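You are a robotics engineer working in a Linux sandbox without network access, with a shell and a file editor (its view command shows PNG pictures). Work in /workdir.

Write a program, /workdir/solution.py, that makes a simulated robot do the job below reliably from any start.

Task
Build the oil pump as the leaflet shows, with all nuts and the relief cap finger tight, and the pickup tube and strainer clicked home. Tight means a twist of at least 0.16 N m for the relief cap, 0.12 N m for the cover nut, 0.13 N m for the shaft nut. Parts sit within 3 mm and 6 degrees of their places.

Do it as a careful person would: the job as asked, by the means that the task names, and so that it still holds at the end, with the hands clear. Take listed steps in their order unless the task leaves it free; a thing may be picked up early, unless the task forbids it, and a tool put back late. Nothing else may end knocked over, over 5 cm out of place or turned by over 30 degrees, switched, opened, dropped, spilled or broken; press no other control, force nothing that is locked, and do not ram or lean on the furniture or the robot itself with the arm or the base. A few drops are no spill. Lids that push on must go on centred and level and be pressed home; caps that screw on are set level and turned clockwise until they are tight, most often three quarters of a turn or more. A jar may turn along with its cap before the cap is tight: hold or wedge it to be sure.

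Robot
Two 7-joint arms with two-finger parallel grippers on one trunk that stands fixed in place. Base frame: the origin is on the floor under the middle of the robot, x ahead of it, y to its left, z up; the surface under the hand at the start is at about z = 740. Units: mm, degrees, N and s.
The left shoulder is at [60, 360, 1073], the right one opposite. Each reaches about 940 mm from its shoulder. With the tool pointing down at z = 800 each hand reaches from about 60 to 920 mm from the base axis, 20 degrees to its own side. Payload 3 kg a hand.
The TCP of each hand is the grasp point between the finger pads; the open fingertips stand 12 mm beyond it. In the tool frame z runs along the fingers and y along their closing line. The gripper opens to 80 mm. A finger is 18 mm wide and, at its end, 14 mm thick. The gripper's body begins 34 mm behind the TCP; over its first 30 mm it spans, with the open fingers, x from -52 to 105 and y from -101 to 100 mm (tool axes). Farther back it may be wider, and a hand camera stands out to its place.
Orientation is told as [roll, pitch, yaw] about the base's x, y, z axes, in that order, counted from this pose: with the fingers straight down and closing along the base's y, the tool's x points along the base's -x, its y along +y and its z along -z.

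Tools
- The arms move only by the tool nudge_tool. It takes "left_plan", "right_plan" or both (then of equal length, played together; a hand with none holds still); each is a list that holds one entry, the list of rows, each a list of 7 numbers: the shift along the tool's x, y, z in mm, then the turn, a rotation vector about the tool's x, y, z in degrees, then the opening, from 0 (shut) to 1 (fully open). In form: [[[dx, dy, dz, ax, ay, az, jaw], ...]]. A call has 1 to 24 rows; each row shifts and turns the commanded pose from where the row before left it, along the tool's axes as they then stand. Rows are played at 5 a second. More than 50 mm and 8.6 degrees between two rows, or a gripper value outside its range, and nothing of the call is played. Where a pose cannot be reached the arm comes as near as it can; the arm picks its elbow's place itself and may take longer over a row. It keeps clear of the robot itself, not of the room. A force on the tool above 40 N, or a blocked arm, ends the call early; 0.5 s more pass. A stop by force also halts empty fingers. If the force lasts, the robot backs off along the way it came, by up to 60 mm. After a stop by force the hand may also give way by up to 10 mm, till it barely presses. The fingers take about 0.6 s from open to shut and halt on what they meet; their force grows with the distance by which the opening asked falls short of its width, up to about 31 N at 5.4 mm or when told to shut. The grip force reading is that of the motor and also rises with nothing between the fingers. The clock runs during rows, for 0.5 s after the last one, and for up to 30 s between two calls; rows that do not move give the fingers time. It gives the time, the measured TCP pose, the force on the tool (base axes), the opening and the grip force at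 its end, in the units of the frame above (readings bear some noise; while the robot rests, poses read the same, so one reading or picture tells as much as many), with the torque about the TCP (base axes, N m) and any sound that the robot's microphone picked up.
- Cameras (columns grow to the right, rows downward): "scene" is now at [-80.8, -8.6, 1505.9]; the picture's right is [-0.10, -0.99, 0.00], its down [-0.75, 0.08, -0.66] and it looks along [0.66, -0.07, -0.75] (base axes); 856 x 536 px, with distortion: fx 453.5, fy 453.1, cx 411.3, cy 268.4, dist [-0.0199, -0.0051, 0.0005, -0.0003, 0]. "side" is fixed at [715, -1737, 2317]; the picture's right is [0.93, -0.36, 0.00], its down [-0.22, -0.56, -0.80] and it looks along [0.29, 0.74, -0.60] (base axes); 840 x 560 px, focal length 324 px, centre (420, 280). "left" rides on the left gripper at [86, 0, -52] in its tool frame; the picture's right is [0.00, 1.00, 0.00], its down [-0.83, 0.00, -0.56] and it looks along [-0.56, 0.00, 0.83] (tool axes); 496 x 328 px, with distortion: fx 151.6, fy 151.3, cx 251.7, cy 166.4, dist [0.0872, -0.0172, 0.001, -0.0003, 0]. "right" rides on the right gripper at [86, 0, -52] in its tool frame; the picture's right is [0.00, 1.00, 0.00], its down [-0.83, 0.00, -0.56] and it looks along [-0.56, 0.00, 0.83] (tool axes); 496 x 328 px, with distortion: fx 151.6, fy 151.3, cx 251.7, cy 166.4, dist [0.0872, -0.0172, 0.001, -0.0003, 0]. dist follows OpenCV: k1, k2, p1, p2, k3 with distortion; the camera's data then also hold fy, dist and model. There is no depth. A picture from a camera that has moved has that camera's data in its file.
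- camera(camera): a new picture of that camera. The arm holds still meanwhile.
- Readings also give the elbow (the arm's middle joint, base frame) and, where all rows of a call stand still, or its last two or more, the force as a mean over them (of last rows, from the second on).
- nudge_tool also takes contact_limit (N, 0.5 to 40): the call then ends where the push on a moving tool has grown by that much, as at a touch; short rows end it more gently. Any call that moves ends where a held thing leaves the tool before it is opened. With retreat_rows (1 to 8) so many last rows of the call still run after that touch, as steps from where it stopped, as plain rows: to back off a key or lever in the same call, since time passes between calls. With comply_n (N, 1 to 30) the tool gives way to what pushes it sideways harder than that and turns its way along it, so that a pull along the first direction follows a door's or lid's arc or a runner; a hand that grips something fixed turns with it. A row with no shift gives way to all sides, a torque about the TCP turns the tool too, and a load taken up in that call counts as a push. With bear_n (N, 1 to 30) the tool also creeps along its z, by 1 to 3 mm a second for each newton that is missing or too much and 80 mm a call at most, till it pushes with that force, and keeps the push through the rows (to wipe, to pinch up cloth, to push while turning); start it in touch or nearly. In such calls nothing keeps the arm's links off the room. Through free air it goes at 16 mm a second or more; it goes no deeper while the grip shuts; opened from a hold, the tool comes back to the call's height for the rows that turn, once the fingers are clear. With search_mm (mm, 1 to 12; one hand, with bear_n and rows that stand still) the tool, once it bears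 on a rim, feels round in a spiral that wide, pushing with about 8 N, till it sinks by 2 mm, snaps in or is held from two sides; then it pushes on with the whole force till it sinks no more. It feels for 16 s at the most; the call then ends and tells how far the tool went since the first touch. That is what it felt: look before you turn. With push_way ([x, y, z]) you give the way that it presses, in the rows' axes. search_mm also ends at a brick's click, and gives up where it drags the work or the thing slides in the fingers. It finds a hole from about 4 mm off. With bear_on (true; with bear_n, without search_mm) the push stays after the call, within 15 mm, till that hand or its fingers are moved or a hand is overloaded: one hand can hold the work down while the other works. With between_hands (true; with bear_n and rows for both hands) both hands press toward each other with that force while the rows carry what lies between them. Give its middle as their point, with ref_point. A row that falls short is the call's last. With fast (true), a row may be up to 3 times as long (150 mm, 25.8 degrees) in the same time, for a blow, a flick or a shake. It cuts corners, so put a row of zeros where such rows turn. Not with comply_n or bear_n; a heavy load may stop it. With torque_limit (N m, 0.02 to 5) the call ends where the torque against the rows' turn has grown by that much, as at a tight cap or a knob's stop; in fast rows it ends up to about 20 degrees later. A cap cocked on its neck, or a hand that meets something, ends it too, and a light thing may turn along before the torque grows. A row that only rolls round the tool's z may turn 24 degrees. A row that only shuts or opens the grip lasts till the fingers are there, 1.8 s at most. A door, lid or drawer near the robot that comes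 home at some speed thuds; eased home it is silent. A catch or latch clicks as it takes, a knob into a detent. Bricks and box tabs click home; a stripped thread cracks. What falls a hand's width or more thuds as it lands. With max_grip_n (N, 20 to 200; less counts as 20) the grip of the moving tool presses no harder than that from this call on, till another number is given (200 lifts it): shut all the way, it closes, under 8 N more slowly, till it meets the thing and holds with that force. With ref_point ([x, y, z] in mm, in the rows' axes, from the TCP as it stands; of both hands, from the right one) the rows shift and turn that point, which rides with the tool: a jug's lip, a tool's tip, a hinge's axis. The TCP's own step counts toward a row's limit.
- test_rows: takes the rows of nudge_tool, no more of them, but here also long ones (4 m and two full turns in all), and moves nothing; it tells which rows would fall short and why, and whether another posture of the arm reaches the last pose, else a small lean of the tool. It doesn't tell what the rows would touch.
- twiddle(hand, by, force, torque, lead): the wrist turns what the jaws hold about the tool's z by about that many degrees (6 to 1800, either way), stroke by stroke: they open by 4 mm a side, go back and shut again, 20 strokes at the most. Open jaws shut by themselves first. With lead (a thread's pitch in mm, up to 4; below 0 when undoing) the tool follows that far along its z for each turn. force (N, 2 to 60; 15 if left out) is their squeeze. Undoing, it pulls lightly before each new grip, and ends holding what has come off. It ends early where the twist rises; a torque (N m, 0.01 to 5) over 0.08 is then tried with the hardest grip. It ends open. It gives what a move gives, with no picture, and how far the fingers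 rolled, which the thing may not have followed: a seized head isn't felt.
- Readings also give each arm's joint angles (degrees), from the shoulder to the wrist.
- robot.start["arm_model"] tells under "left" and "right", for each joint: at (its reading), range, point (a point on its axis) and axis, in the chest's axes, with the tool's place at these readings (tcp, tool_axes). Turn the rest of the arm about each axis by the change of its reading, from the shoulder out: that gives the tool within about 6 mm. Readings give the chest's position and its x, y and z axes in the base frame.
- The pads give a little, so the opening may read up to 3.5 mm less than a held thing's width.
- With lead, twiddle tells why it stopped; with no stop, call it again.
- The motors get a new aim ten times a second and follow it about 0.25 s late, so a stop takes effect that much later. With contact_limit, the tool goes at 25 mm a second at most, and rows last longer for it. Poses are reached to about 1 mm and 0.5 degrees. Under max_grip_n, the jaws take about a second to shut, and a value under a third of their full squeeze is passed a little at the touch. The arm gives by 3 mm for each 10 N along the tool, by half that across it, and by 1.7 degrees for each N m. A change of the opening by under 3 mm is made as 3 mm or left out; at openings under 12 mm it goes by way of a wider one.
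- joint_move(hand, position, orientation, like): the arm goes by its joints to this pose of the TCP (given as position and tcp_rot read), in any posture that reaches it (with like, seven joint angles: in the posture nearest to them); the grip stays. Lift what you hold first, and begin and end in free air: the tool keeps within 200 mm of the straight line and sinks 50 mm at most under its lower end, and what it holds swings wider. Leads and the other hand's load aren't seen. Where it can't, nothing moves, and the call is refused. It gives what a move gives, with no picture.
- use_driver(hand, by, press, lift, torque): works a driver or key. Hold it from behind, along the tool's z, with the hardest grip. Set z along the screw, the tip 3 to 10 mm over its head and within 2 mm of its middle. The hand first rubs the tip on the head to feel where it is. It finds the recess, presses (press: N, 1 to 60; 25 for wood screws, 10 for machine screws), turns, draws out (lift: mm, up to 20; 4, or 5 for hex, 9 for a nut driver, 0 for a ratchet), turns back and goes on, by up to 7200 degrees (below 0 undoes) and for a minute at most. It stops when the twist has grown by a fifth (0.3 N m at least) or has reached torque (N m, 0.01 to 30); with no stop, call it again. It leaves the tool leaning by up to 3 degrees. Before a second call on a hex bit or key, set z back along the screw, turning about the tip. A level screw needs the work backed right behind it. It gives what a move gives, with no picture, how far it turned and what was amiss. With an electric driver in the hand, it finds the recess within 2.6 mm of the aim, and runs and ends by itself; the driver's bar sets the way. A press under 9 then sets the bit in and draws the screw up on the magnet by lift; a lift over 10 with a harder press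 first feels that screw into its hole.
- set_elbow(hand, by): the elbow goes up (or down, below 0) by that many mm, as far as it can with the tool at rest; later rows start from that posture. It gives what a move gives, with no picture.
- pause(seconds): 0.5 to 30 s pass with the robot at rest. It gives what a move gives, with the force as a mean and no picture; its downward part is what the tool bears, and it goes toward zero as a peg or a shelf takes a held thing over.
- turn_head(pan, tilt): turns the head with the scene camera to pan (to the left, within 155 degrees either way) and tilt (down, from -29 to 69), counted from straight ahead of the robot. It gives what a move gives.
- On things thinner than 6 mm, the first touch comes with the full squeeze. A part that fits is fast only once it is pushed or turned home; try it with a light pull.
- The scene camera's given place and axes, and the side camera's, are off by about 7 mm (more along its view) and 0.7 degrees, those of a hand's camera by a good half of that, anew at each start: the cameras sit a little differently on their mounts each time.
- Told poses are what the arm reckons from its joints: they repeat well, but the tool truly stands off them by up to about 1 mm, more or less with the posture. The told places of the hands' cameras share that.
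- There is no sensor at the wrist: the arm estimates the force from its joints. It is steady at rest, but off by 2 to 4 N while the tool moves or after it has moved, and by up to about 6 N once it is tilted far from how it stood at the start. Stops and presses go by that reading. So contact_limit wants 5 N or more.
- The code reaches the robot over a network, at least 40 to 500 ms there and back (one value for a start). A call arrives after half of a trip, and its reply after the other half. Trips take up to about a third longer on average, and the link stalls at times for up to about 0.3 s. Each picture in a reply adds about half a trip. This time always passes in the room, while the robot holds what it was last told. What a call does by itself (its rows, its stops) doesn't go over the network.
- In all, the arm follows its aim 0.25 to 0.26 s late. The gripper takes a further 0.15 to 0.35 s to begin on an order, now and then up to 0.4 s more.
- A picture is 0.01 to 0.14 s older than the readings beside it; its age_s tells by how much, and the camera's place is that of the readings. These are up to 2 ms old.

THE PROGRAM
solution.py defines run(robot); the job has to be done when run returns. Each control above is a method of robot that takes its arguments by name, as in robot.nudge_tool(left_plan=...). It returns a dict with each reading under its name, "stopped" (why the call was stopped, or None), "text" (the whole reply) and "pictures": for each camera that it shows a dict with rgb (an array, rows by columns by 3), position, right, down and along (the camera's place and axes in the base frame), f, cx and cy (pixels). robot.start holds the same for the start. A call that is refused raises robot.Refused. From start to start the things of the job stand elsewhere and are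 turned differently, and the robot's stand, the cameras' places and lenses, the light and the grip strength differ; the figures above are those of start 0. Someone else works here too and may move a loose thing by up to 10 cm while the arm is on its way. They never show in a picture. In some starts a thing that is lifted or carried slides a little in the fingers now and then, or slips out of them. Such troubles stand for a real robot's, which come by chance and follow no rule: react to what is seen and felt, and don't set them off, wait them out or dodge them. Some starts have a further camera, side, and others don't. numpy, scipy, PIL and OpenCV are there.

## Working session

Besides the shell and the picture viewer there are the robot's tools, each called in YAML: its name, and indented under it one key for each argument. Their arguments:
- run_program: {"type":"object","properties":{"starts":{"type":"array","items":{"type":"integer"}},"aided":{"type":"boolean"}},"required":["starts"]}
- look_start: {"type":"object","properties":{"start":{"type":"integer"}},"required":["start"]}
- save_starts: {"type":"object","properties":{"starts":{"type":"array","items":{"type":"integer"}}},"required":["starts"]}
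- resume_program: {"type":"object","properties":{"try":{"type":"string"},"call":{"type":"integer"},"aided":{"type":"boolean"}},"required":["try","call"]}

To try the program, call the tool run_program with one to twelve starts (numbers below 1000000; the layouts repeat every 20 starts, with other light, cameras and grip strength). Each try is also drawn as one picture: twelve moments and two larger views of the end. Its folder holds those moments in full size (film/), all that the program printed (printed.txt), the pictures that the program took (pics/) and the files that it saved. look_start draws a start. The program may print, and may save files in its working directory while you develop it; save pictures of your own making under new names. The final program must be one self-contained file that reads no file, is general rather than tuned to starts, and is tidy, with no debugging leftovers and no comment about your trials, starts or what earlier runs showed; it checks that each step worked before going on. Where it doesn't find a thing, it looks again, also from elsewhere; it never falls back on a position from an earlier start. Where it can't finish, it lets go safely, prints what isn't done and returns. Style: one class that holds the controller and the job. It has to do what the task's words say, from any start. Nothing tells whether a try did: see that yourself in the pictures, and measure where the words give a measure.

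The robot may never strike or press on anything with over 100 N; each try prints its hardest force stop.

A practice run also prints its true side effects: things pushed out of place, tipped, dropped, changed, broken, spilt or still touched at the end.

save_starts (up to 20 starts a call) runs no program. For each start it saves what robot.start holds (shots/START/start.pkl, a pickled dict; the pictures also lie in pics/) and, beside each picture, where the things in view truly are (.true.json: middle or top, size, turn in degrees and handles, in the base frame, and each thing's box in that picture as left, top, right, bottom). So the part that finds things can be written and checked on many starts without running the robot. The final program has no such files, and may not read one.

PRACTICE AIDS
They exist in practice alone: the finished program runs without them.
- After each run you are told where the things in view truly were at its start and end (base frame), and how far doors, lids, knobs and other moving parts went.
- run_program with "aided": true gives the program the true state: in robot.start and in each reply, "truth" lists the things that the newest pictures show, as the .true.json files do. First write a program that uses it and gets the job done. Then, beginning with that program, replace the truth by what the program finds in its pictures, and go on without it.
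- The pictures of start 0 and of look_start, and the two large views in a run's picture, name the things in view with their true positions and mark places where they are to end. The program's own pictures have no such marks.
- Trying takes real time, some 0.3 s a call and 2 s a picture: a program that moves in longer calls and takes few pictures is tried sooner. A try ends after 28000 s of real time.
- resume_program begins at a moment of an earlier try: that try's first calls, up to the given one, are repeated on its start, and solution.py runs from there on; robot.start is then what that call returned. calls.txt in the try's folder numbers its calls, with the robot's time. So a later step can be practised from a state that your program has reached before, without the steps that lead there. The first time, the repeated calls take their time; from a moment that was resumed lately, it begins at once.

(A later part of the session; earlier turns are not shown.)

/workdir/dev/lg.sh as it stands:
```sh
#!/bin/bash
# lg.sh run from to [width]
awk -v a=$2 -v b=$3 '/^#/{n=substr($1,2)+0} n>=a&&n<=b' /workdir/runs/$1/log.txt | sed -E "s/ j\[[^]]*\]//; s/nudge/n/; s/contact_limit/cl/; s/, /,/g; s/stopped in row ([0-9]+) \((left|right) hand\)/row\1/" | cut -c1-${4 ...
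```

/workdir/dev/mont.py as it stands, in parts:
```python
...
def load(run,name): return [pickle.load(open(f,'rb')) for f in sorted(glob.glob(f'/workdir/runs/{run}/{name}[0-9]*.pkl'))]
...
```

View /workdir/runs/037_start419/film.png

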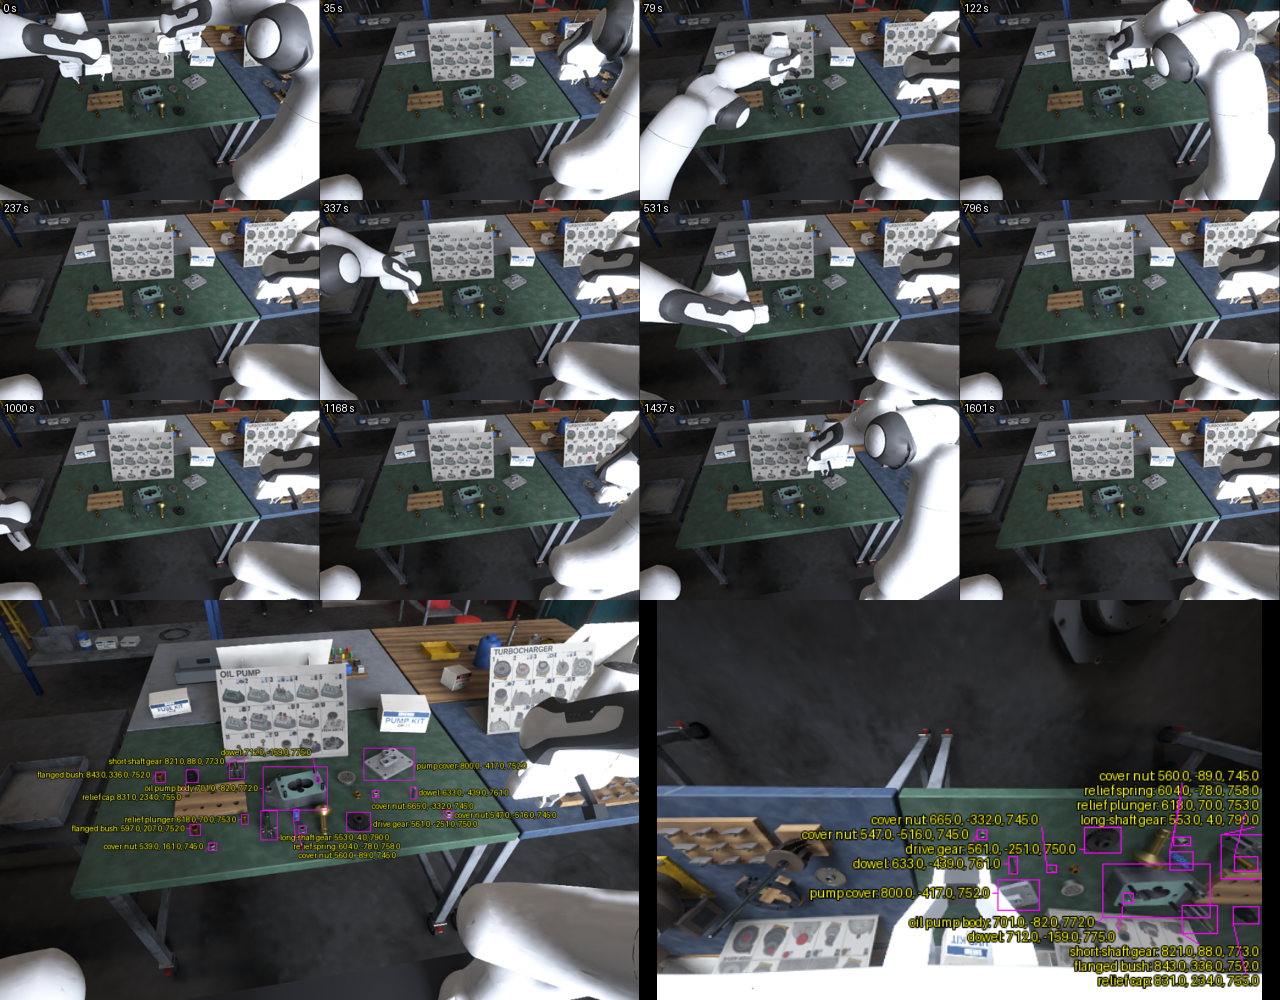

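```bash
cd /workdir; cat src/75_find.py; sed -n 225,379p src/40_parts.py
```

```text
    def scan(self, places, turn=0):
        """Pictures of the bench from above these places, each taken by the hand of that side, turned inward by turn."""
        hands = [HANDS[int(y < -100)] for _, y in places]
        views = [self.look_at(hand, np.array([x, y, TABLE]), 240, -SIDE[hand] * (90 if x > 700 else turn), opening=0)
                 for hand, (x, y) in sorted(zip(hands, places), key=lambda stop: stop[0] in self.parked)]
        return [view for view in views if view]

    def scan_rows(self, rows, shift=0, turn=0):
        columns = enumerate((420, 210, 0, -200, -410, -620))
        return self.scan([(x, y + shift) for column, y in columns for x in rows[::(-1) ** column]], turn)

    def map_room(self, views):
        self.bench, (leaflet, *boxes) = map_bench(views)
        self.walls = [solid(leaflet, 3)] + [solid(box, 15) for box in boxes]

    def calibrate_cameras(self, views):
        """Finds the body and, from its gasket, how each hand's camera sits on its mount."""
        guesses, tried = [find_gasket(view, (600, -100), (330, 450)) for view in views], []
        for _ in range(4):
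            for hand in HANDS:
                self.park(hand)
            scene = add_colour_maps(make_view(self.robot.camera(camera="scene")["pictures"]["scene"]))
            guesses.append(find_gasket(scene, (600, -100), (330, 450)))
            self.body = max(guesses, key=lambda guess: guess[1] - sum(apart(guess[0], at) < 30 for at in tried))[0]
            centre, shares = at_height(self.body, FACE), []
            tried.append(centre)
            for hand in sorted(HANDS, key=lambda hand: apart(shoulder(hand), centre)):
                yaw = bearing(centre - shoulder(hand))
                close = [self.look_at(hand, centre, height, yaw + turn, back)
                         for turn, height, back in ((0, 200, 0), (0, 130, 90), (80, 130, 30), (-80, 130, 30))]
                close = [view for view in close if view]
                if not close:
                    break
                start = max((find_gasket(view, centre, (140, 140)) for view in close), key=lambda guess: guess[1])[0]
                self.mount[hand], found, share = calibrate(close, self.body if shares else start)
                if share < 0.6:
                    break
                self.body = self.body if shares else found
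                shares.append(share)
            if len(shares) == len(HANDS):
                return
        raise Mishap("the pump's body was not found")

    def survey(self):
        """Finds the body, the bench's free room and the parts."""
        views = self.scan_rows((300, 450))
        self.map_room(views)
        self.calibrate_cameras(views[1::3])
        for view in views:
            remount(view, self.mount[view.hand])
        views += self.scan_rows((605, 760))
        self.map_room(views)
        self.update_map(views, 0.22)
        for part in [part for part in self.loose if part.score < (0.5 if part.tilt else 0.42) and part.name != "rack"]:
            self.lose(part)
            self.search()
            self.sought = False
        if len(self.loose) < len(SEATS) + 1:
            self.search()

    def update_map(self, views, poorest):
        """Adds to the map those parts that it lacks and that the views show."""
        wanted = ["rack"] + [seat.name for seat in SEATS[self.fitted:]]
        for part in self.loose:
            wanted.remove(part.name)
        self.loose = find_parts(views, wanted, self.loose, self.pump_pieces(), self.bench, poorest)

    def forget(self, part):
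        self.loose = [other for other in self.loose if other is not part]

    def lose(self, part):
        self.forget(part)
        self.lost_at = middle_of(part)

    def check_map(self, views, parts):
        """Takes those of these parts off the map that the views do not show in their places."""
        for part in parts:
            if match_part(views_of(views, part.foot, 4), part, 6).score < 0.25:
                self.forget(part)

    def search(self):
        """Looks for what the map lacks: once round the place where a part was lost, else all over the bench."""
        count, near = len(self.loose), None if self.sought else self.lost_at
        self.lost_at, self.sought = None, True
        if near is not None:
            views = self.scan([near[:2] + way for way in ((-150, 80), (-150, -80), (0, -80), (0, 80))])
            self.check_map(views, [part for part in self.loose if part.name != "rack" and apart(part.foot, near) < 140])
            self.update_map(views, 0.36)
        if len(self.loose) <= count:
            views = self.scan_rows(*next(self.patterns))
            self.check_map(views, self.loose)
            self.update_map(views, 0.22)

    def inspect(self, hand, part, yaw):
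        """A part as it shows from close above; it takes the place of the roughly known one on the map."""
        sort, top = part.kind, at_height(middle_of(part), top_of(part))
        view = self.look_at(hand, top, 70 + 0.7 * sort.radius, yaw, 10 + 0.4 * sort.radius, sort.opening)
        self.forget(part)
        beside = [piece for other in self.loose if other.name != "rack" for piece in pieces_of(other)]
        found = recognise(view, part, self.pump_pieces() + beside) if view else part
        if view and part.name == "relief cap":
            found = cap_pose(view, found)
        if found.score < (0.3 if apart(middle_of(found), top) < 7 else 0.45):
            self.lose(part)
            raise Mishap("it is no longer where it was seen")
        self.loose.append(found)
        return found

    def locate_body(self, hand, yaw):
        """Measures where the body stands now, by its gasket or by the cover on it."""
        names = [seat.name for seat in SEATS[:self.fitted]]
        centre, higher = at_height(self.body, FACE), 70 * ("tube" in names)
        looks = [(functools.partial(self.look_at, hand, centre, height + higher, yaw + turn, 45), reach)
                 for height, turn, reach in ((130, 0, 0), (130, 60, 0), (200, -60, 130), (200, 0, 130))]
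        for look, reach in [(functools.partial(self.look_across, hand, yaw), 0)] * bool(self.held[hand]) + looks:
            view = look()
            if view is None:
                continue
            if "cover" in names:
                found, share = covered_pose(view, self.body, reach, SEATS[names.index("cover") + 1:self.fitted])
            else:
                found, share = gasket_pose(view, self.body, reach)
            if share > (0.3 if "tube" in names else 0.5):
                self.body = found
                return
        raise Mishap("the pump's body was not found")

    found = max(trials, key=lambda part: part.score)
    found.score *= colour_fit(views, found)
    return found


def agreed(views, images, grid, slant, unseen):
    """The mean of the two lowest values that the views' images show at each point of a level grid.

    Views count only where they look down at no more than slant.
    """
    lowest, second = np.full((2,) + grid.shape[:2], 2.0, np.float32)
    for view, image in zip(views, images):
        near = np.linalg.norm(grid - view.place, axis=-1) * np.cos(np.radians(slant)) < view.place[2] - TABLE
        seen = sample(np.where(view.clear > 0, image, np.float32(9)), project(view, grid[near]), 9.0)
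        seen[seen > 1] = 2
        second[near] = np.minimum(second[near], np.maximum(lowest[near], seen))
        lowest[near] = np.minimum(lowest[near], seen)
    return np.where(lowest > 1, unseen, np.where(second > 1, lowest, (lowest + second) / 2))


def covers(pieces, place, margin):
    """Whether a place lies within a margin of the pieces, seen from above."""
    outline = cv2.convexHull(np.vstack(pieces)[:, :2].astype(np.float32))
    return cv2.pointPolygonTest(outline, (float(place[0]), float(place[1])), True) > -margin


def survey_grid(z):
    return level_grid((600, -100), 420, 700, 2.0, z)


def map_bench(views):
    """The cells of the survey grid on the open bench, and convex pieces for the leaflet and the box behind it."""
    def square(cells):
        return np.ones((cells, cells), np.uint8)

    def footprint(points):
        return ((np.abs(points[..., 1]) < 210) & (points[..., 0] > 0)).astype(float)

    grid = survey_grid(TABLE)
    free = (agreed(views, [view.thing for view in views], grid + 3 * UP, 68, 1) < 0.5).astype(np.uint8)
    labels = ndimage.label(cv2.morphologyEx(free, cv2.MORPH_OPEN, square(9)))[0]
    largest = (labels == 1 + np.argmax(np.bincount(labels.ravel())[1:])).astype(np.uint8)
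    corners = cv2.boxPoints(cv2.minAreaRect(cv2.findNonZero(largest)))
    top = cv2.fillConvexPoly(np.zeros_like(free), corners.astype(np.int32), 1)
    taken = top * (1 - free)
    stand = find_pattern(taken[150:], grid[150:], footprint, (60, 250), np.arange(-24, 25, 1.5), 0.2)[0]
    own = (grid - at_height(stand, 0)) @ about_z(stand[2])
    behind = (own[..., 0] > -6) & (np.abs(own[..., 1]) < 216)
    labels = ndimage.label(cv2.morphologyEx(taken * (~behind & (own[..., 0] > -20)), cv2.MORPH_OPEN, square(29)))[0]
    boxes = np.unique(labels[(labels > 0) & (own[..., 0] > 115)])
    walls = [placed(stand, [(x, y, TABLE + z) for x, z in ((0, 0), (93, 268), (195, 0)) for y in (-211, 211)])]
    walls += [grid[labels == label] + 200 * UP for label in boxes]
    in_reach = np.min([np.linalg.norm((grid - shoulder(hand))[..., :2], axis=-1) for hand in HANDS], 0) < 870
    return (cv2.erode(top * ~np.isin(labels, boxes), square(9)) > 0) & ~behind & in_reach, walls


def spots(views, colour, bench):
    """The lumps of a colour on the bench: middle, radius of the circle that fits in, and the views that show it."""
    heights, images = (6, 20, 32, 45), [view.maps[colour] for view in views]
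    slices = np.array([agreed(views, images, survey_grid(TABLE + height), 55, 0) for height in heights])
    blobs = ndimage.binary_fill_holes((cv2.GaussianBlur(slices.max(0), (0, 0), 0.8) > 0.4) & bench)
    depth = cv2.GaussianBlur(ndimage.distance_transform_edt(blobs).astype(np.float32) * 2, (0, 0), 1.0)
    peaks = (depth > 1.5) & (depth > cv2.dilate(depth, np.ones((9, 9), np.uint8)) - 0.8)
    labels, count = ndimage.label(ndimage.binary_dilation(peaks, iterations=2))
    for label in range(1, count + 1):
        cells = labels == label
        place = survey_grid(TABLE + heights[np.argmax(slices[:, cells].mean(1))])[cells].mean(0)
        radius, near = depth[cells].max(), views_of(views, place, 6)
        rings = np.array([place + (1.5 * radius + more) * heading(np.arange(0, 360, 15)) for more in (12, 26)])
        round_it = [sample(view.maps[colour], project(view, rings)) for view in near]
        if near and np.median(round_it, 0).mean(1).min() < (0.7 if radius > 35 else 0.4):
            yield Record(colour=colour, place=place, radius=radius, views=near)


def floors_at(place, name, fallen, wood):
    """The heights on which a part near a place may rest, the likeliest first; wood are the rack's pieces."""
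    if not wood or not covers(wood, place, 15):
        return [TABLE]
    on_rack = [IN_RACK] * (name == "dowel") + [TABLE + RACK] * (name != "dowel" or not fallen)
    beside = [TABLE] * (name == "tube" or not covers(wood, place, -15))
    return on_rack + beside if covers(wood, place, 0) else beside + on_rack


def candidates(spot, name, fallen, rack):
    """The best matches of a kind at a lump, standing or fallen, for each floor that it may have there."""
    sort, wood = KINDS[name], rack and pieces_of(rack)
    fits = sort.colour == spot.colour and sort.radius / 4 - 2 < spot.radius < sort.radius + 12
    if not fits or (fallen and not sort.lies):
        return
    reach = 12 + sort.height / 2 * (sort.height > 60) if fallen else max(12, sort.radius / 3)
    propped = PROPPED if wood and name == "tube" and covers(wood, spot.place, sort.height) else ()
    for rank, floor in enumerate(floors_at(spot.place, name, fallen, wood)):
        tilts = fallen_tilts(name, floor) + propped if fallen else (0,)
        found = best_pose(spot.views[:4 if fallen else 6], name, spot.place, reach, tilts, floor)
        found.score -= 0.05 * rank + 0.13 * (fallen and "gear" in name) + 0.1 * (len(spot.views) == 1)
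        if not wood or (name == "tube" and floor == TABLE) or covers(wood, middle_of(found), 2) == (floor > TABLE):
            yield found


def reconsidered(views, part):
    """A part that was taken to stand, or the same as a fallen one if that matches much better."""
    if not (part.kind.lies and 0.52 < part.score < 0.7):
        return part
    middle, tilts = middle_of(part), fallen_tilts(part.name, part.floor)
    fallen = best_pose(views_of(views, middle, 4), part.name, middle, 12, tilts, part.floor)
    return fallen if fallen.score > part.score + 0.12 else part


def rack_among(parts):
    return next((part for part in parts if part.name == "rack"), None)


def find_parts(views, wanted, known, pump, bench, poorest):
    """The known parts and those of the wanted kinds that the views show on the bench beside them and the pump.

    Those that match no better than poorest are left out.
    """
    found, wanted, taken = list(known), list(wanted), []

    def explain(pieces):
        taken.append(pieces)
        for view in views:
            hide(view, pieces)

    def unexplained(place):
        return not any(covers(shape, place, 3) for shape in taken)

    def trials(lumps, names, fallen):
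        return [part for spot in lumps if unexplained(spot.place) for name in sorted(set(names) & set(wanted))
                for part in candidates(spot, name, fallen, rack_among(found))]

    def accept(parts, least):
        for part in sorted(parts, key=lambda part: -part.score):
            if part.score > least and part.name in wanted and unexplained(middle_of(part)):
                wanted.remove(part.name)
                found.append(part)
                if part.name != "rack":
                    explain(pieces_of(part))

    if "rack" in wanted:
        accept(trials(spots(views, "wood", bench), ["rack"], False), 0.35)
        for view in views if rack_among(found) else ():
            discount_rack(view, rack_among(found))
    for pieces in [pump] + [pieces_of(part) for part in known if part.name != "rack"]:
        explain(pieces)
    lumps = [spot for colour in sorted({KINDS[name].colour for name in wanted}) for spot in spots(views, colour, bench)]
    if rack_among(found) and "dowel" in wanted:
        seeds = pieces_of(rack_among(found), [level_grid((0, 0), 100, 60, 20.0, 46.0).reshape(-1, 3)])[0]
        lumps += [Record(colour="grey", place=seed, radius=4, views=views_of(views, seed, 6)) for seed in seeds]
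    accept(trials(lumps, ["cover"], False), 0.35)
    accept(trials(lumps, ["tube"], True), 0.5)
    if len(wanted) > 2:
        accept([reconsidered(views, part) for part in trials(lumps, set(KINDS) - {"cover"}, False)], 0.52)
    accept(trials(lumps, KINDS, False) + trials(lumps, KINDS, True), poorest)
    return found
```

```bash
cd /workdir; ls dev; ls runs/037_start419 | sed -n 1,80p | tr '\n' ' '; dev/lg.sh 037_start419 166 228 100 | grep -v "^#.* t[0-9]" | tr '\n' ';'
```

```text
a1.py
a2.py
a3.py
a4.py
a5.py
a6.py
a7.py
a8.py
a9.py
arm.py
b1.py
b2.py
b3.py
b4.py
b5.py
b6.py
b7.py
base.py
c1.py
c2.py
cal.pkl
cal0.pkl
chaos.py
close.pkl
d1.py
d10.py
d11.py
d2.py
d3.py
d4.py
d5.py
d6.py
d7.py
d8.py
d9.py
e1.py
e10.py
e11.py
e12.py
e13.py
e14.py
e15.py
e16.py
e2.py
e3.py
e4.py
e5.py
e6.py
e7.py
e8.py
e9.py
ends.py
f1.py
f2.py
f3.py
fit.py
found.pkl
full.py
g1.pkl
g1.py
g2.py
g3.py
g4.py
h1.py
hook.py
j6.py
jb.py
kin.py
l119.pkl
lay.py
lay0.pkl
lay1.pkl
lg.sh
mont.py
p1.py
p10.py
p2.py
p3.py
p4.py
p5.py
p6.py
p7.py
p8.py
p9.py
q1.py
q2.py
q3.py
q4.py
q5.py
q6.py
q7.py
q8.py
r1.py
r2.py
r3.py
r4.py
r5.py
s1.py
s2.py
s3.py
s4.py
s5.py
s6.py
sub.py
t.py
t1.py
t2.py
tb.py
trk.py
tw.py
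x1.py
x2.py
y1.py
y2.py
y3.py
y4.py
y5.py
y6.py
z1.py
z2.py
z3.py
z4.py
z5.py
z6.py
z7.py
z8.py
0003_survey.pkl 0005_survey.pkl 0007_survey.pkl 0009_survey.pkl 0011_survey.pkl 0013_survey.pkl 0016_survey.pkl 0018_survey.pkl 0020_survey.pkl 0022_survey.pkl 0024_survey.pkl 0026_survey.pkl 0028_survey.pkl 0030_survey.pkl 0032_survey.pkl 0034_survey.pkl 0036_survey.pkl 0039_survey.pkl 0041_survey.pkl 0043_survey.pkl 0045_survey.pkl 0047_survey.pkl 0049_survey.pkl 0051_survey.pkl 0053_survey.pkl 0055_survey.pkl 0057_survey.pkl 0060_survey.pkl 0062_survey.pkl 0064_survey.pkl 0066_survey.pkl 0068_survey.pkl 0071_survey.pkl 0073_nadir_cover-nut.pkl 0075_hover_cover-nut.pkl 0084_nadir_dowel.pkl 0086_hover_dowel.pkl 0097_nadir_dowel.pkl 0099_hover_dowel.pkl 0103_body.pkl 0121_search.pkl 0123_search.pkl 0125_search.pkl 0127_search.pkl 0130_nadir_dowel.pkl 0132_hover_dowel.pkl 0142_nadir_dowel.pkl 0144_hover_dowel.pkl 0148_body.pkl 0158_nadir_dowel.pkl 0160_hover_dowel.pkl 0168_search.pkl 0170_search.pkl 0172_search.pkl 0174_search.pkl 0177_search.pkl 0179_search.pkl 0181_search.pkl 0184_search.pkl 0186_search.pkl 0188_search.pkl 0190_search.pkl 0192_search.pkl 0194_search.pkl 0196_search.pkl 0198_search.pkl 0200_search.pkl 0204_search.pkl 0206_search.pkl 0208_search.pkl 0210_search.pkl 0212_search.pkl 0214_search.pkl 0216_search.pkl 0218_search.pkl 0220_search.pkl 0222_search.pkl 0224_search.pkl 0226_search.pkl 0228_nadir_dowel.pkl #168 camera right search;#170 camera right search;#172 camera right search;#174 camera right search;#177 camera right search;#179 camera right search;#181 camera right search;#184 camera right search;#186 camera right search;#188 camera right search;#190 camera right search;#192 camera right search;#194 camera right search;#196 camera right search;#198 camera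 right search;#200 camera right search;#204 camera left search;#206 camera left search;#208 camera left search;#210 camera left search;#212 camera left search;#214 camera left search;#216 camera left search;#218 camera left search;#220 camera left search;#222 camera left search;#224 camera left search;#226 camera left search;#228 camera left nadir_dowel;
```

```bash
cd /workdir; sed -n 1,224p src/40_parts.py; cat dev/z3.py; cat dev/z8.py
```

```text
# --------------------------------------------------------------------------- the loose parts
# A part's frame has the origin under its foot and z up its axis. Its shape is a list of convex pieces.

def drum(z0, z1, radius, top_radius=None, corners=20, at=(0, 0)):
    ring = heading(np.arange(corners) * 360.0 / corners)
    return np.vstack([radius * ring + [*at, z0], (top_radius or radius) * ring + [*at, z1]])


def hexagon(z0, z1, across_flats):
    """A hexagon with its corners on the x axis, so that fingers closing along y meet its flats."""
    return drum(z0, z1, across_flats / np.sqrt(3), corners=6)


def block(low, high):
    return np.array(list(itertools.product(*zip(low, high))), float)


def slab(half_x, half_y, corner, z0, z1):
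    return np.vstack([drum(z0, z1, corner, corners=8, at=(sx * (half_x - corner), sy * (half_y - corner)))
                      for sx in (-1, 1) for sy in (-1, 1)])


def teeth(z0, z1):
    return [drum(z0, z1, 13)] + [block((10, -2.2, z0), (21, 2.2, z1)) @ about_z(36 * k).T for k in range(10)]


def kind(count, colour, shape, grip=(0, 0, 0, 0), period=0, flats=10, seen=None, shaft=None, light=(-9, 9),
         hue=(-9, 9), lies=(), across=0, crown=None):
    """A kind of part.

    grip: the height of the TCP over its foot, the width that reads, and the openings to take it and to let it go.
    across: the turn of the hand that takes it. flats: the turn between two ways to take it.
    crown: the height at which fingertips that are set on it come to rest.
    period: the turn after which its silhouette is the same (0: round).
    seen: the pieces that show their own colour when it stands, as polished flanks mirror the bench;
    shaft: such a flank in front of them. light, hue: the ranges of its mean brightness and hue.
    lies: the tilts at which it can rest when it has fallen over.
    """
    corners = np.vstack(shape)
    return Record(count=count, colour=colour, shape=shape, period=period, flats=flats, seen=seen, shaft=shaft,
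                  light=light, hue=hue, lies=lies, across=across, hold=(grip[0] - PAD) * UP, width=grip[1],
                  opening=grip[2], release=grip[3], height=corners[:, 2].max(), crown=crown or corners[:, 2].max(),
                  radius=np.hypot(corners[:, 0], corners[:, 1]).max())


RACK = 14.0  # the height of the wooden rack, in whose holes the dowels stand
IN_RACK = TABLE + 4  # the floor of those holes
PROPPED = (64, 90.5)  # the tube's tilts with one end on the rack
LEANING = (50,)  # a dowel's tilt in a wide hole of the rack
PAD = 4.0  # how far beyond the TCP a part's hold lies
DOME = [drum(21, 29, 14), drum(29, 31, 14, 12)]
BRASS, COPPER = (0.0, 0.27), (0.3, 0.7)
KINDS = {
    "rack": kind(1, "wood", [block((-105, -65, 0), (105, 65, RACK))], period=180),
    "dowel": kind(2, "grey", [drum(0, 42, 5)], (42, 8.8, 30, 17), seen=[drum(40, 42, 4.7)], lies=(90,)),
    "short gear": kind(1, "grey", [drum(8, 32, 20.5), drum(0, 66, 7)], (64, 13.5, 36, 24), period=36,
                       seen=[drum(30, 32, 17.5), drum(64, 66, 7)], shaft=[drum(32, 56, 7)], lies=(31, 90, 113)),
    "long gear": kind(1, "grey", [drum(8, 32, 20.5), drum(0, 85, 7), drum(85, 100, 5)], (69, 13.5, 36, 24), period=36,
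                      seen=[drum(30, 32, 17.5), drum(84, 100, 5.5)], shaft=[drum(32, 76, 7)], lies=(31, 90, 103)),
    "plunger": kind(1, "warm", [drum(0, 26, 8)], (31, 14.3, 36, 24), hue=BRASS, lies=(90,)),
    "spring": kind(1, "blue", [drum(0, 36, 7.5)], (38, 13.5, 36, 24), lies=(90,)),
    "relief cap": kind(1, "grey", [hexagon(0, 21, 30) @ about_z(30), *DOME], (23, 29.5, 52, 43), period=60, flats=60,
                       across=30, seen=[hexagon(19, 21, 30) @ about_z(30), *DOME], light=(-9, -0.35), lies=(90, 180)),
    "cover": kind(1, "grey", [slab(70, 52, 8, 0, 10), block((-33, -16, 10), (33, 16, 22)), drum(10, 24, 13, at=PORT)],
                  (25, 65.5, 80, 80), period=180, flats=180, light=(0.1, 9), across=90, crown=22),
    "bush": kind(2, "warm", [drum(0, 17, 10), drum(17, 25, 13)], (30, 25, 46, 36), hue=COPPER, lies=(80, 180)),
    "cover nut": kind(4, "grey", [drum(0, 3, 11), hexagon(3, 11, 16)], (16.5, 15.5, 38, 26), flats=60,
                      light=(-0.3, 9), lies=(110, 180)),
    "drive gear": kind(1, "grey", [drum(0, 10, 32), drum(10, 20, 15)], (24, 29.6, 50, 40), light=(-9, -0.15),
                       lies=(180,)),
    "shaft nut": kind(1, "warm", [drum(0, 3, 13), hexagon(3, 11, 19)], (16.5, 18.5, 42, 31), flats=60, hue=BRASS,
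                      lies=(110, 180)),
    "tube": kind(1, "warm", [drum(0, 60, 9), drum(13, 16, 13), drum(60, 72, 9, 26.5), drum(72, 82, 26.5)],
                 (81, 52, 76, 68), hue=BRASS, lies=(77.1, 180)),
    "strainer": kind(1, "grey", [drum(0, 12, 29)], (14, 56.7, 78, 74), light=(0.0, 9)),
}


def make_part(name, middle, yaw=0.0, tilt=0.0, floor=TABLE):
    """A part that rests on the floor with the middle of its axis over a place; its axis leans toward yaw."""
    axes = about_z(yaw) @ turned([0, tilt, 0])
    lowest = (np.vstack(KINDS[name].shape) @ axes[2]).min()
    foot = at_height(np.asarray(middle[:2]) - axes[:2, 2] * KINDS[name].height / 2, floor - lowest)
    return Record(name=name, kind=KINDS[name], foot=foot, axes=axes, yaw=yaw, tilt=tilt, floor=floor, score=0.0)


def fallen_tilts(name, floor):
    return KINDS[name].lies + LEANING * (floor == IN_RACK)


def along_axis(part, height):
    return part.foot + height * part.axes[:, 2]


def middle_of(part):
    return along_axis(part, part.kind.height / 2)


def pieces_of(part, pieces=None):
    return [piece @ part.axes.T + part.foot for piece in pieces or part.kind.shape]


def frame_round(view, pieces, margin):
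    """The corner and shape of a window that holds the pieces' picture."""
    pixels = project(view, np.vstack(pieces))
    low = np.floor(pixels.min(0) - margin)
    return low, tuple(np.minimum(np.ceil(pixels.max(0) + margin - low).astype(int) + 1, 600)[::-1])


def silhouette(view, pieces, low, shape):
    """The share of each pixel of a window that the pieces cover."""
    fine = np.zeros((3 * shape[0], 3 * shape[1]), np.uint8)
    for piece in pieces:
        corners = np.rint(((project(view, piece) - low) * 3 + 1) * 16).astype(np.int32)
        cv2.fillConvexPoly(fine, cv2.convexHull(corners), 255, 8, 4)
    return cv2.resize(fine, shape[::-1], interpolation=cv2.INTER_AREA).astype(np.float32) / 255


def window(image, low, shape):
    """The part of an image that begins at a corner; beyond the picture it is 0."""
    shift = np.array([[1, 0, -low[0]], [0, 1, -low[1]]], np.float32)
    return cv2.warpAffine(image, shift, shape[::-1], flags=cv2.INTER_NEAREST)


def outline_mask(view, pieces):
    """The pixels that convex pieces cover in a picture, with some to spare; pieces may reach behind the camera."""
    def ahead(points):
        return (points - view.place) @ view.axes[2] > 0.15 * np.linalg.norm(points - view.place, axis=-1)

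    covered = np.zeros(view.clear.shape, np.uint8)
    for piece in pieces:
        if ahead(piece).any():
            points = piece if ahead(piece).all() else np.linspace(piece[:, None], piece[ahead(piece)], 12)
            cv2.fillConvexPoly(covered, cv2.convexHull(project(view, points[ahead(points)]).astype(np.int32)), 1)
    return cv2.dilate(covered, np.ones((7, 7), np.uint8)) > 0


def hide(view, pieces):
    """Marks what convex pieces cover in a picture."""
    view.clear[outline_mask(view, pieces)] = 0


def discount_rack(view, rack):
    """Takes the wood of the rack out of a view's map of warm things."""
    region = outline_mask(view, pieces_of(rack)) & (view.warm > 0.15)
    if region.any():
        warm, orange = view.warm[region], view.orange[region]
        unlike = np.hypot(np.maximum(warm - np.clip(np.median(warm), 0.3, 0.55), 0),
                          1.5 * (orange - np.clip(np.median(orange), 0.12, 0.27)))
        view.maps["warm"][region] *= ramp(unlike, 0.08, 0.22)


def match_part(views, part, reach, seen=None, band=3.0):
    """Shifts a part by up to reach to where its silhouettes match the views best, and scores it (1: perfectly)."""
    seen = seen or (part.kind.seen if part.tilt < 45 else None)
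    pieces = pieces_of(part, seen)
    anchor = np.mean([piece.mean(0) for piece in pieces], 0)
    shifts = level_grid((0, 0), reach, reach, min(reach / 12, 1.5), 0.0)
    total, weights = np.full(shifts.shape[:2], 0.0), 0.01
    for view in views:
        blur = band * view.focal[0] / max((anchor - view.place) @ view.axes[2], 30.0)
        low, shape = frame_round(view, pieces, 2 * blur + 2)
        mask, care = silhouette(view, pieces, low, shape), window(view.clear, low, shape)
        shown = (mask * care).sum() / (mask.sum() + 1e-6)
        if shown < 0.6:
            continue
        if seen:
            care *= 1 - np.maximum(silhouette(view, pieces_of(part), low, shape) - mask, 0) * 0.7
        if seen and part.kind.shaft:
            care *= 1 - silhouette(view, pieces_of(part, part.kind.shaft), low, shape)
        rim = (cv2.GaussianBlur(mask, (0, 0), 0.7) - cv2.GaussianBlur(mask, (0, 0), blur + 0.7)) * care
        inner, outer = np.maximum(rim, 0), np.maximum(-rim, 0)
        kernel = inner / (inner.sum() + 1e-6) - outer / (outer.sum() + 1e-6)
        moves = project(view, anchor + shifts) - project(view, anchor)
        pad = int(min(np.abs(moves).max(), 80)) + 2
        image = window(view.maps[part.kind.colour], low - pad, (shape[0] + 2 * pad, shape[1] + 2 * pad))
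        weight = (shown * (view.place - anchor)[2] / np.linalg.norm(view.place - anchor)) ** 2
        total += weight * sample(cv2.matchTemplate(image, kernel, cv2.TM_CCORR), moves + pad)
        weights += weight
    peak = np.maximum(total - (total.max() - 0.03 * weights), 0)
    peak *= np.linalg.norm(shifts - shifts.reshape(-1, 3)[total.argmax()], axis=-1) < 4
    found = Record(**vars(part))
    found.foot = part.foot + np.tensordot(peak, shifts, 2) / peak.sum()
    found.score = float(total.max() / weights)
    return found


def colour_fit(views, part):
    """How well (0 to 1) the brightness and hue at a part's place suit its kind."""
    sums, pieces = np.full(4, 1e-6), pieces_of(part)
    for view in views:
        low, shape = frame_round(view, pieces, 1)
        mask = silhouette(view, pieces, low, shape) * window(view.maps[part.kind.colour] * view.clear, low, shape)
        sums += [mask.sum()] + [(mask * window(m, low, shape)).sum() for m in (view.light, view.warm, view.orange)]
    light, hue = sums[1] / sums[0], sums[3] / sums[2]
    off = max(part.kind.light[0] - light, light - part.kind.light[1], 0) / 0.5
    if part.kind.colour == "warm":
        off += max(part.kind.hue[0] - hue, hue - part.kind.hue[1], 0) / 0.15
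    return max(1 - off, 0.3)


def views_of(views, place, count):
    """The views that show a place most steeply."""
    def slant(view):
        return apart(view.place, place) / (view.place[2] - place[2])

    showing = sorted((view for view in views if sample(view.clear, project(view, place)) > 0.99), key=slant)
    return [view for view in showing[:count] if slant(view) < max(1.3, slant(showing[0]) + 0.2)]


def best_pose(views, name, near, reach, tilts, floor=TABLE):
    """The best match of a kind near a place, over these tilts and all turns that show."""
    period, trials = KINDS[name].period, []
    for tilt in tilts:
        step, base = 15 if tilt % 180 else 6, TABLE + RACK if floor == IN_RACK and tilt == 90 else floor
        yaws = range(0, 360, step) if tilt % 180 else range(0, period, step) if period > 36 else [0]
        found = max((match_part(views, make_part(name, near, yaw, tilt, base), reach) for yaw in yaws),
                    key=lambda part: part.score)
        if len(yaws) > 1:
            found = max((match_part(views, make_part(name, middle_of(found), found.yaw + turn, tilt, base), 5)
                         for turn in np.linspace(-step, step, 9) * 0.67), key=lambda part: part.score)
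        found.score -= 0.12 * (tilt in LEANING)
        trials.append(found)
exec(open('/workdir/dev/y4.py').read().split("if __name__")[0])
runs=sorted(sum([glob.glob(f'/workdir/runs/{p}_start*') for p in sys.argv[2:]],[]))
for r in runs[int(sys.argv[1])::2]:
    try: vs,body,ds=svy(r)
    except Exception as e: print(r[-12:],'skip',repr(e)[:50]); continue
    t0=time.time(); bench,walls=map_bench(vs)
    f=find_parts(vs,['rack']+[s.name for s in SEATS],[],[placed(body,p) for p in BODY_PIECES],bench,.22)
    T=[t for d in ds[:len(files(r,'survey'))] for t in d['truth'] or []]
    bad=[]
    for p in f:
        c=[t for t in T if p.name in NM.get(t['name'],t['name'])]
        if c and min(apart(t['centre'],middle_of(p)) for t in c)>5: bad.append((p.name,round(min(apart(t['centre'],middle_of(p)) for t in c))))
    print(r[-12:],len(vs),len(f),round(time.time()-t0),'low',[(p.name,p.tilt,round(p.score,2)) for p in f if p.score<.55 or (p.tilt and p.name!='tube')],'rack',[round(p.score,2) for p in f if p.name=='rack'],'BAD' if bad else '',bad or '',flush=True)
exec(open('/workdir/dev/lay.py').read())
L=pickle.load(open('/workdir/dev/l119.pkl','rb')); j=job(19); j.body=L['body']; j.bench=L['bench']; j.loose=[unslim(p) for p in L['loose']]; j.walls=[solid(L['walls'][0],3)]+[solid(b,15) for b in L['walls'][1:]]
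part=make_part('cover nut',(820.5,-144.5),101)
for nf in (0,7,13):
  j.fitted=SEATS[:nf]; R=[]
  for hand in HANDS:
    solids=j.obstacles(hand); pts=gripper_points(38)
    for yaw in range(-270,270,10):
      for pitch in range(-48,49,8):
        for roll in (0,-6,6):
            p=grip_pose(part,yaw,pitch,roll); s=strain(hand,p)
            if s<np.inf:
                g=gaps(pts,p,solids)[:-1].min()
                if g>-2: R.append((round(g,1),hand[0],yaw,pitch,roll,round(s,1),round(p[2])))
  R.sort(reverse=True); print(nf,len(R),[tuple(map(lambda x:x if isinstance(x,str) else float(x),r)) for r in R if r[4]==0][:14])
print([(p.name,middle_of(p).round()) for p in j.loose])
```

```bash
cd /workdir; cat src/20_pic.py; python - <<'E'
import pickle,cv2,numpy as np
ims=[pickle.load(open(f'runs/037_start419/{n:04d}_search.pkl','rb'))['rgb'] for n in (168,170,172,174)]
m=np.vstack([np.hstack(ims[:2]),np.hstack(ims[2:])])
cv2.imwrite('v/a.png',cv2.resize(m[...,::-1],None,fx=1.5,fy=1.5,interpolation=cv2.INTER_CUBIC))
E
```

```text
# --------------------------------------------------------------------------- pictures

def make_view(picture, tool=None):
    """A picture with its camera and its colour maps; tool gives the axes of a hand that bears it."""
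    rgb = picture["rgb"].astype(np.float32)
    view = Record(rgb=rgb, tool=tool,
                  told_place=np.array(picture["position"], float),
                  told_axes=np.array([picture["right"], picture["down"], picture["along"]], float),
                  focal=np.array([picture["f"], picture.get("fy", picture["f"])]),
                  centre=np.array([picture["cx"], picture["cy"]]),
                  dist=np.array(picture.get("dist", np.zeros(5)), float),
                  clear=np.ones(rgb.shape[:2], np.float32))
    view.place, view.axes = view.told_place, view.told_axes
    return view


def remount(view, error):
    """Corrects a hand camera for its mounting error (shift and turn in the tool's axes)."""
    view.place = view.told_place + view.tool @ error[:3]
    view.axes = view.told_axes @ turned(view.tool @ error[3:]).T


def project(view, points):
    """The pixels of points; points behind or far beside the camera land outside the picture."""
    local = (np.asarray(points, float) - view.place) @ view.axes.T
    depth = np.maximum(local[..., 2], 1e-3)
    x, y = local[..., 0] / depth, local[..., 1] / depth
    r2 = np.minimum(x * x + y * y, 4.0)
    k1, k2, p1, p2, k3 = view.dist
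    gain = 1 + r2 * (k1 + r2 * (k2 + r2 * k3))
    bent = np.stack([x * gain + 2 * p1 * x * y + p2 * (r2 + 2 * x * x),
                     y * gain + p1 * (r2 + 2 * y * y) + 2 * p2 * x * y], -1)
    return np.clip(bent * view.focal + view.centre, -3000, 3000)


def sample(image, pixels, outside=0.0):
    """The image's values at pixels of any shape."""
    flat = pixels.reshape(-1, 2).astype(np.float32)
    grid = np.resize(flat, (len(flat) // 1024 + 1, 1024, 2))
    values = cv2.remap(image, grid, None, cv2.INTER_LINEAR, borderValue=(outside,) * 4)
    return values.reshape(-1, *image.shape[2:])[:len(flat)].reshape(pixels.shape[:-1] + image.shape[2:])


def level_grid(centre, half_x, half_y, step, z):
    """Points on a level grid, indexed by x, then y."""
    xs, ys = np.arange(-half_x, half_x + step / 2, step), np.arange(-half_y, half_y + step / 2, step)
    return np.stack(np.broadcast_arrays(centre[0] + xs[:, None], centre[1] + ys[None], z), -1)


def ramp(value, zero, one):
    return np.clip((value - zero) / (one - zero), 0, 1).astype(np.float32)


def add_colour_maps(view):
    """Adds the maps that tell the materials apart; all are relative to the bench's own colour."""
    logs = np.log(cv2.GaussianBlur(view.rgb, (0, 0), 0.7) + 6)
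    red, green, blue = logs[..., 0], logs[..., 1], logs[..., 2]
    greenness, warmth, light = green - (red + blue) / 2, red - blue, logs.mean(-1)
    bench = (greenness > 0.09) & (np.abs(warmth + 0.1) < 0.25)
    if bench.mean() < 0.02:
        bench = greenness >= np.quantile(greenness, 0.9)
    view.bench_colour = np.median(view.rgb[bench], 0)
    view.green = greenness / np.median(greenness[bench])
    view.warm = warmth - np.median(warmth[bench]) - 0.12
    view.light = light - np.median(light[bench])
    view.orange = red - green - np.median((red - green)[bench]) - 0.21
    view.maps = {"grey": ramp(view.green, 0.8, 0.3) * ramp(np.abs(view.warm), 0.4, 0.2),
                 "wood": ramp(view.warm, 0.02, 0.2),
                 "warm": ramp(view.warm, 0.15, 0.5),
                 "blue": ramp(view.warm, -0.3, -0.65)}
    view.thing = np.maximum(ramp(view.green, 0.8, 0.3), view.maps["warm"])
    return view


def find_pattern(image, grid, pattern, half, yaws, noise):
    """The pose (x, y, yaw) at which a pattern best correlates with an image over a level grid."""
    step = grid[1, 0, 0] - grid[0, 0, 0]
    radius = step * np.ceil(np.hypot(*half) / step)
    offsets = level_grid((0, 0), radius, radius, step, 0.0)
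    image, best = image.astype(np.float32), (None, -1.0)
    for yaw in yaws:
        own = offsets @ about_z(yaw)
        window = ((np.abs(own[..., 0]) <= half[0]) & (np.abs(own[..., 1]) <= half[1])).astype(np.float32)
        window /= window.sum()
        values = pattern(own)
        values = values - (values * window).sum()
        kernel = values * window / np.sqrt((values ** 2 * window).sum())
        variance = cv2.filter2D(image ** 2, -1, window) - cv2.filter2D(image, -1, window) ** 2
        match = cv2.filter2D(image, -1, kernel.astype(np.float32)) / np.sqrt(np.maximum(variance, 0) + noise ** 2)
        if match.max() > best[1]:
            best = np.array([*grid.reshape(-1, 3)[match.argmax(), :2], yaw]), float(match.max())
    return best


def circle(x, y, z, radius, count=24):
    """An outline: rows of place, outward direction and tangent."""
    out = heading(np.arange(count) * 360.0 / count)
    return np.stack([[x, y, z] + radius * out, out, np.cross(UP, out)], 1)


def rectangle(half_x, half_y, z, corner, step=6.0):
    """The straight parts of a rounded rectangle's outline."""
    rows = []
    for angle, (reach, half) in zip((0, 90, 180, 270), ((half_x, half_y), (half_y, half_x)) * 2):
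        out, along = heading(angle), heading(angle + 90)
        rows += [(reach * out + s * along + z * UP, out, along)
                 for s in np.linspace(corner - half, half - corner, int(2 * (half - corner) / step) + 1)]
    return np.array(rows)


def hole(*arguments):
    """A circle whose inside is the empty side."""
    return circle(*arguments) * [[1], [-1], [1]]


def outline_at(pose, outline):
    moved = outline @ about_z(pose[2]).T
    moved[:, 0, :2] += pose[:2]
    return moved


def find_edges(view, image, outline, reach):
    """Where, across each point of an outline, the image falls most steeply outward.

    Returns the edge's pixels, its normals in the picture and how far the image falls per pixel.
    """
    pixels = project(view, outline[:, 0])
    along = project(view, outline[:, 0] + 0.1 * outline[:, 2]) - pixels
    normals = along[:, ::-1] * [1, -1] / (np.linalg.norm(along, axis=1, keepdims=True) + 1e-9)
    outward = project(view, outline[:, 0] + 0.1 * outline[:, 1]) - pixels
    normals *= np.sign((normals * outward).sum(1, keepdims=True))
    steps = np.arange(-reach - 2, reach + 2.01, 0.25)
    across = pixels[:, None] + steps[:, None] * normals[:, None]
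    profile = sample(image, across)
    fall, steps = (profile[:, :-6] - profile[:, 6:]) / 1.5, steps[3:-3]
    best = np.argmax(fall * np.exp(-0.5 * (steps / reach) ** 2), 1)
    peak = np.take_along_axis(fall, best[:, None], 1)
    near = np.abs(steps - steps[best, None]) < 1.6
    weights = np.maximum(fall - 0.6 * peak, 0) * near + 1e-9 * near
    offset = (weights * steps).sum(1) / weights.sum(1)
    seen = sample(view.clear, across[:, ::4]).min(1) > 0.99
    return pixels + offset[:, None] * normals, normals, np.where(seen, peak[:, 0], np.nan)


def fit_outlines(views, images, outlines, start, spread, reaches, contrast):
    """Finds the parameters for which outlines(parameters), one for each view, lie on the images' edges.

    spread is how far each parameter is expected to be off. Returns the parameters and the share
    of the visible outline that found its edge.
    """
    start, spread = np.array(start, float), np.array(spread, float)
    found = start.copy()

    def misses(parameters):
        return np.concatenate([((project(view, outline[:, 0]) - pixels) * normals).sum(1) for
                               view, outline, (pixels, normals, _) in zip(views, outlines(parameters), edges)])

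    for reach in reaches:
        edges = [find_edges(*row, reach) for row in zip(views, images, outlines(found))]
        fall = np.concatenate([edge[2] for edge in edges])
        trust = ramp(np.nan_to_num(fall), 0.3 * contrast, contrast)
        miss = misses(found)
        slope = np.stack([(misses(found + 0.01 * step) - miss) / 0.01 for step in np.diag(spread)], 1)
        change = np.zeros(len(found))
        for width in (reach, reach / 2, reach / 4, reach / 4):
            weight = trust / (1 + ((miss + slope @ change) / width) ** 2) / 0.5 ** 2
            change = -np.linalg.solve(slope.T * weight @ slope + np.eye(len(found)),
                                      slope.T * weight @ miss + (found - start) / spread)
        found += change * spread
    on_edge = (np.abs(misses(found)) < 1.0) & (trust > 0.3)
    return found, on_edge.sum() / max(np.isfinite(fall).sum(), 0.3 * len(fall))
```

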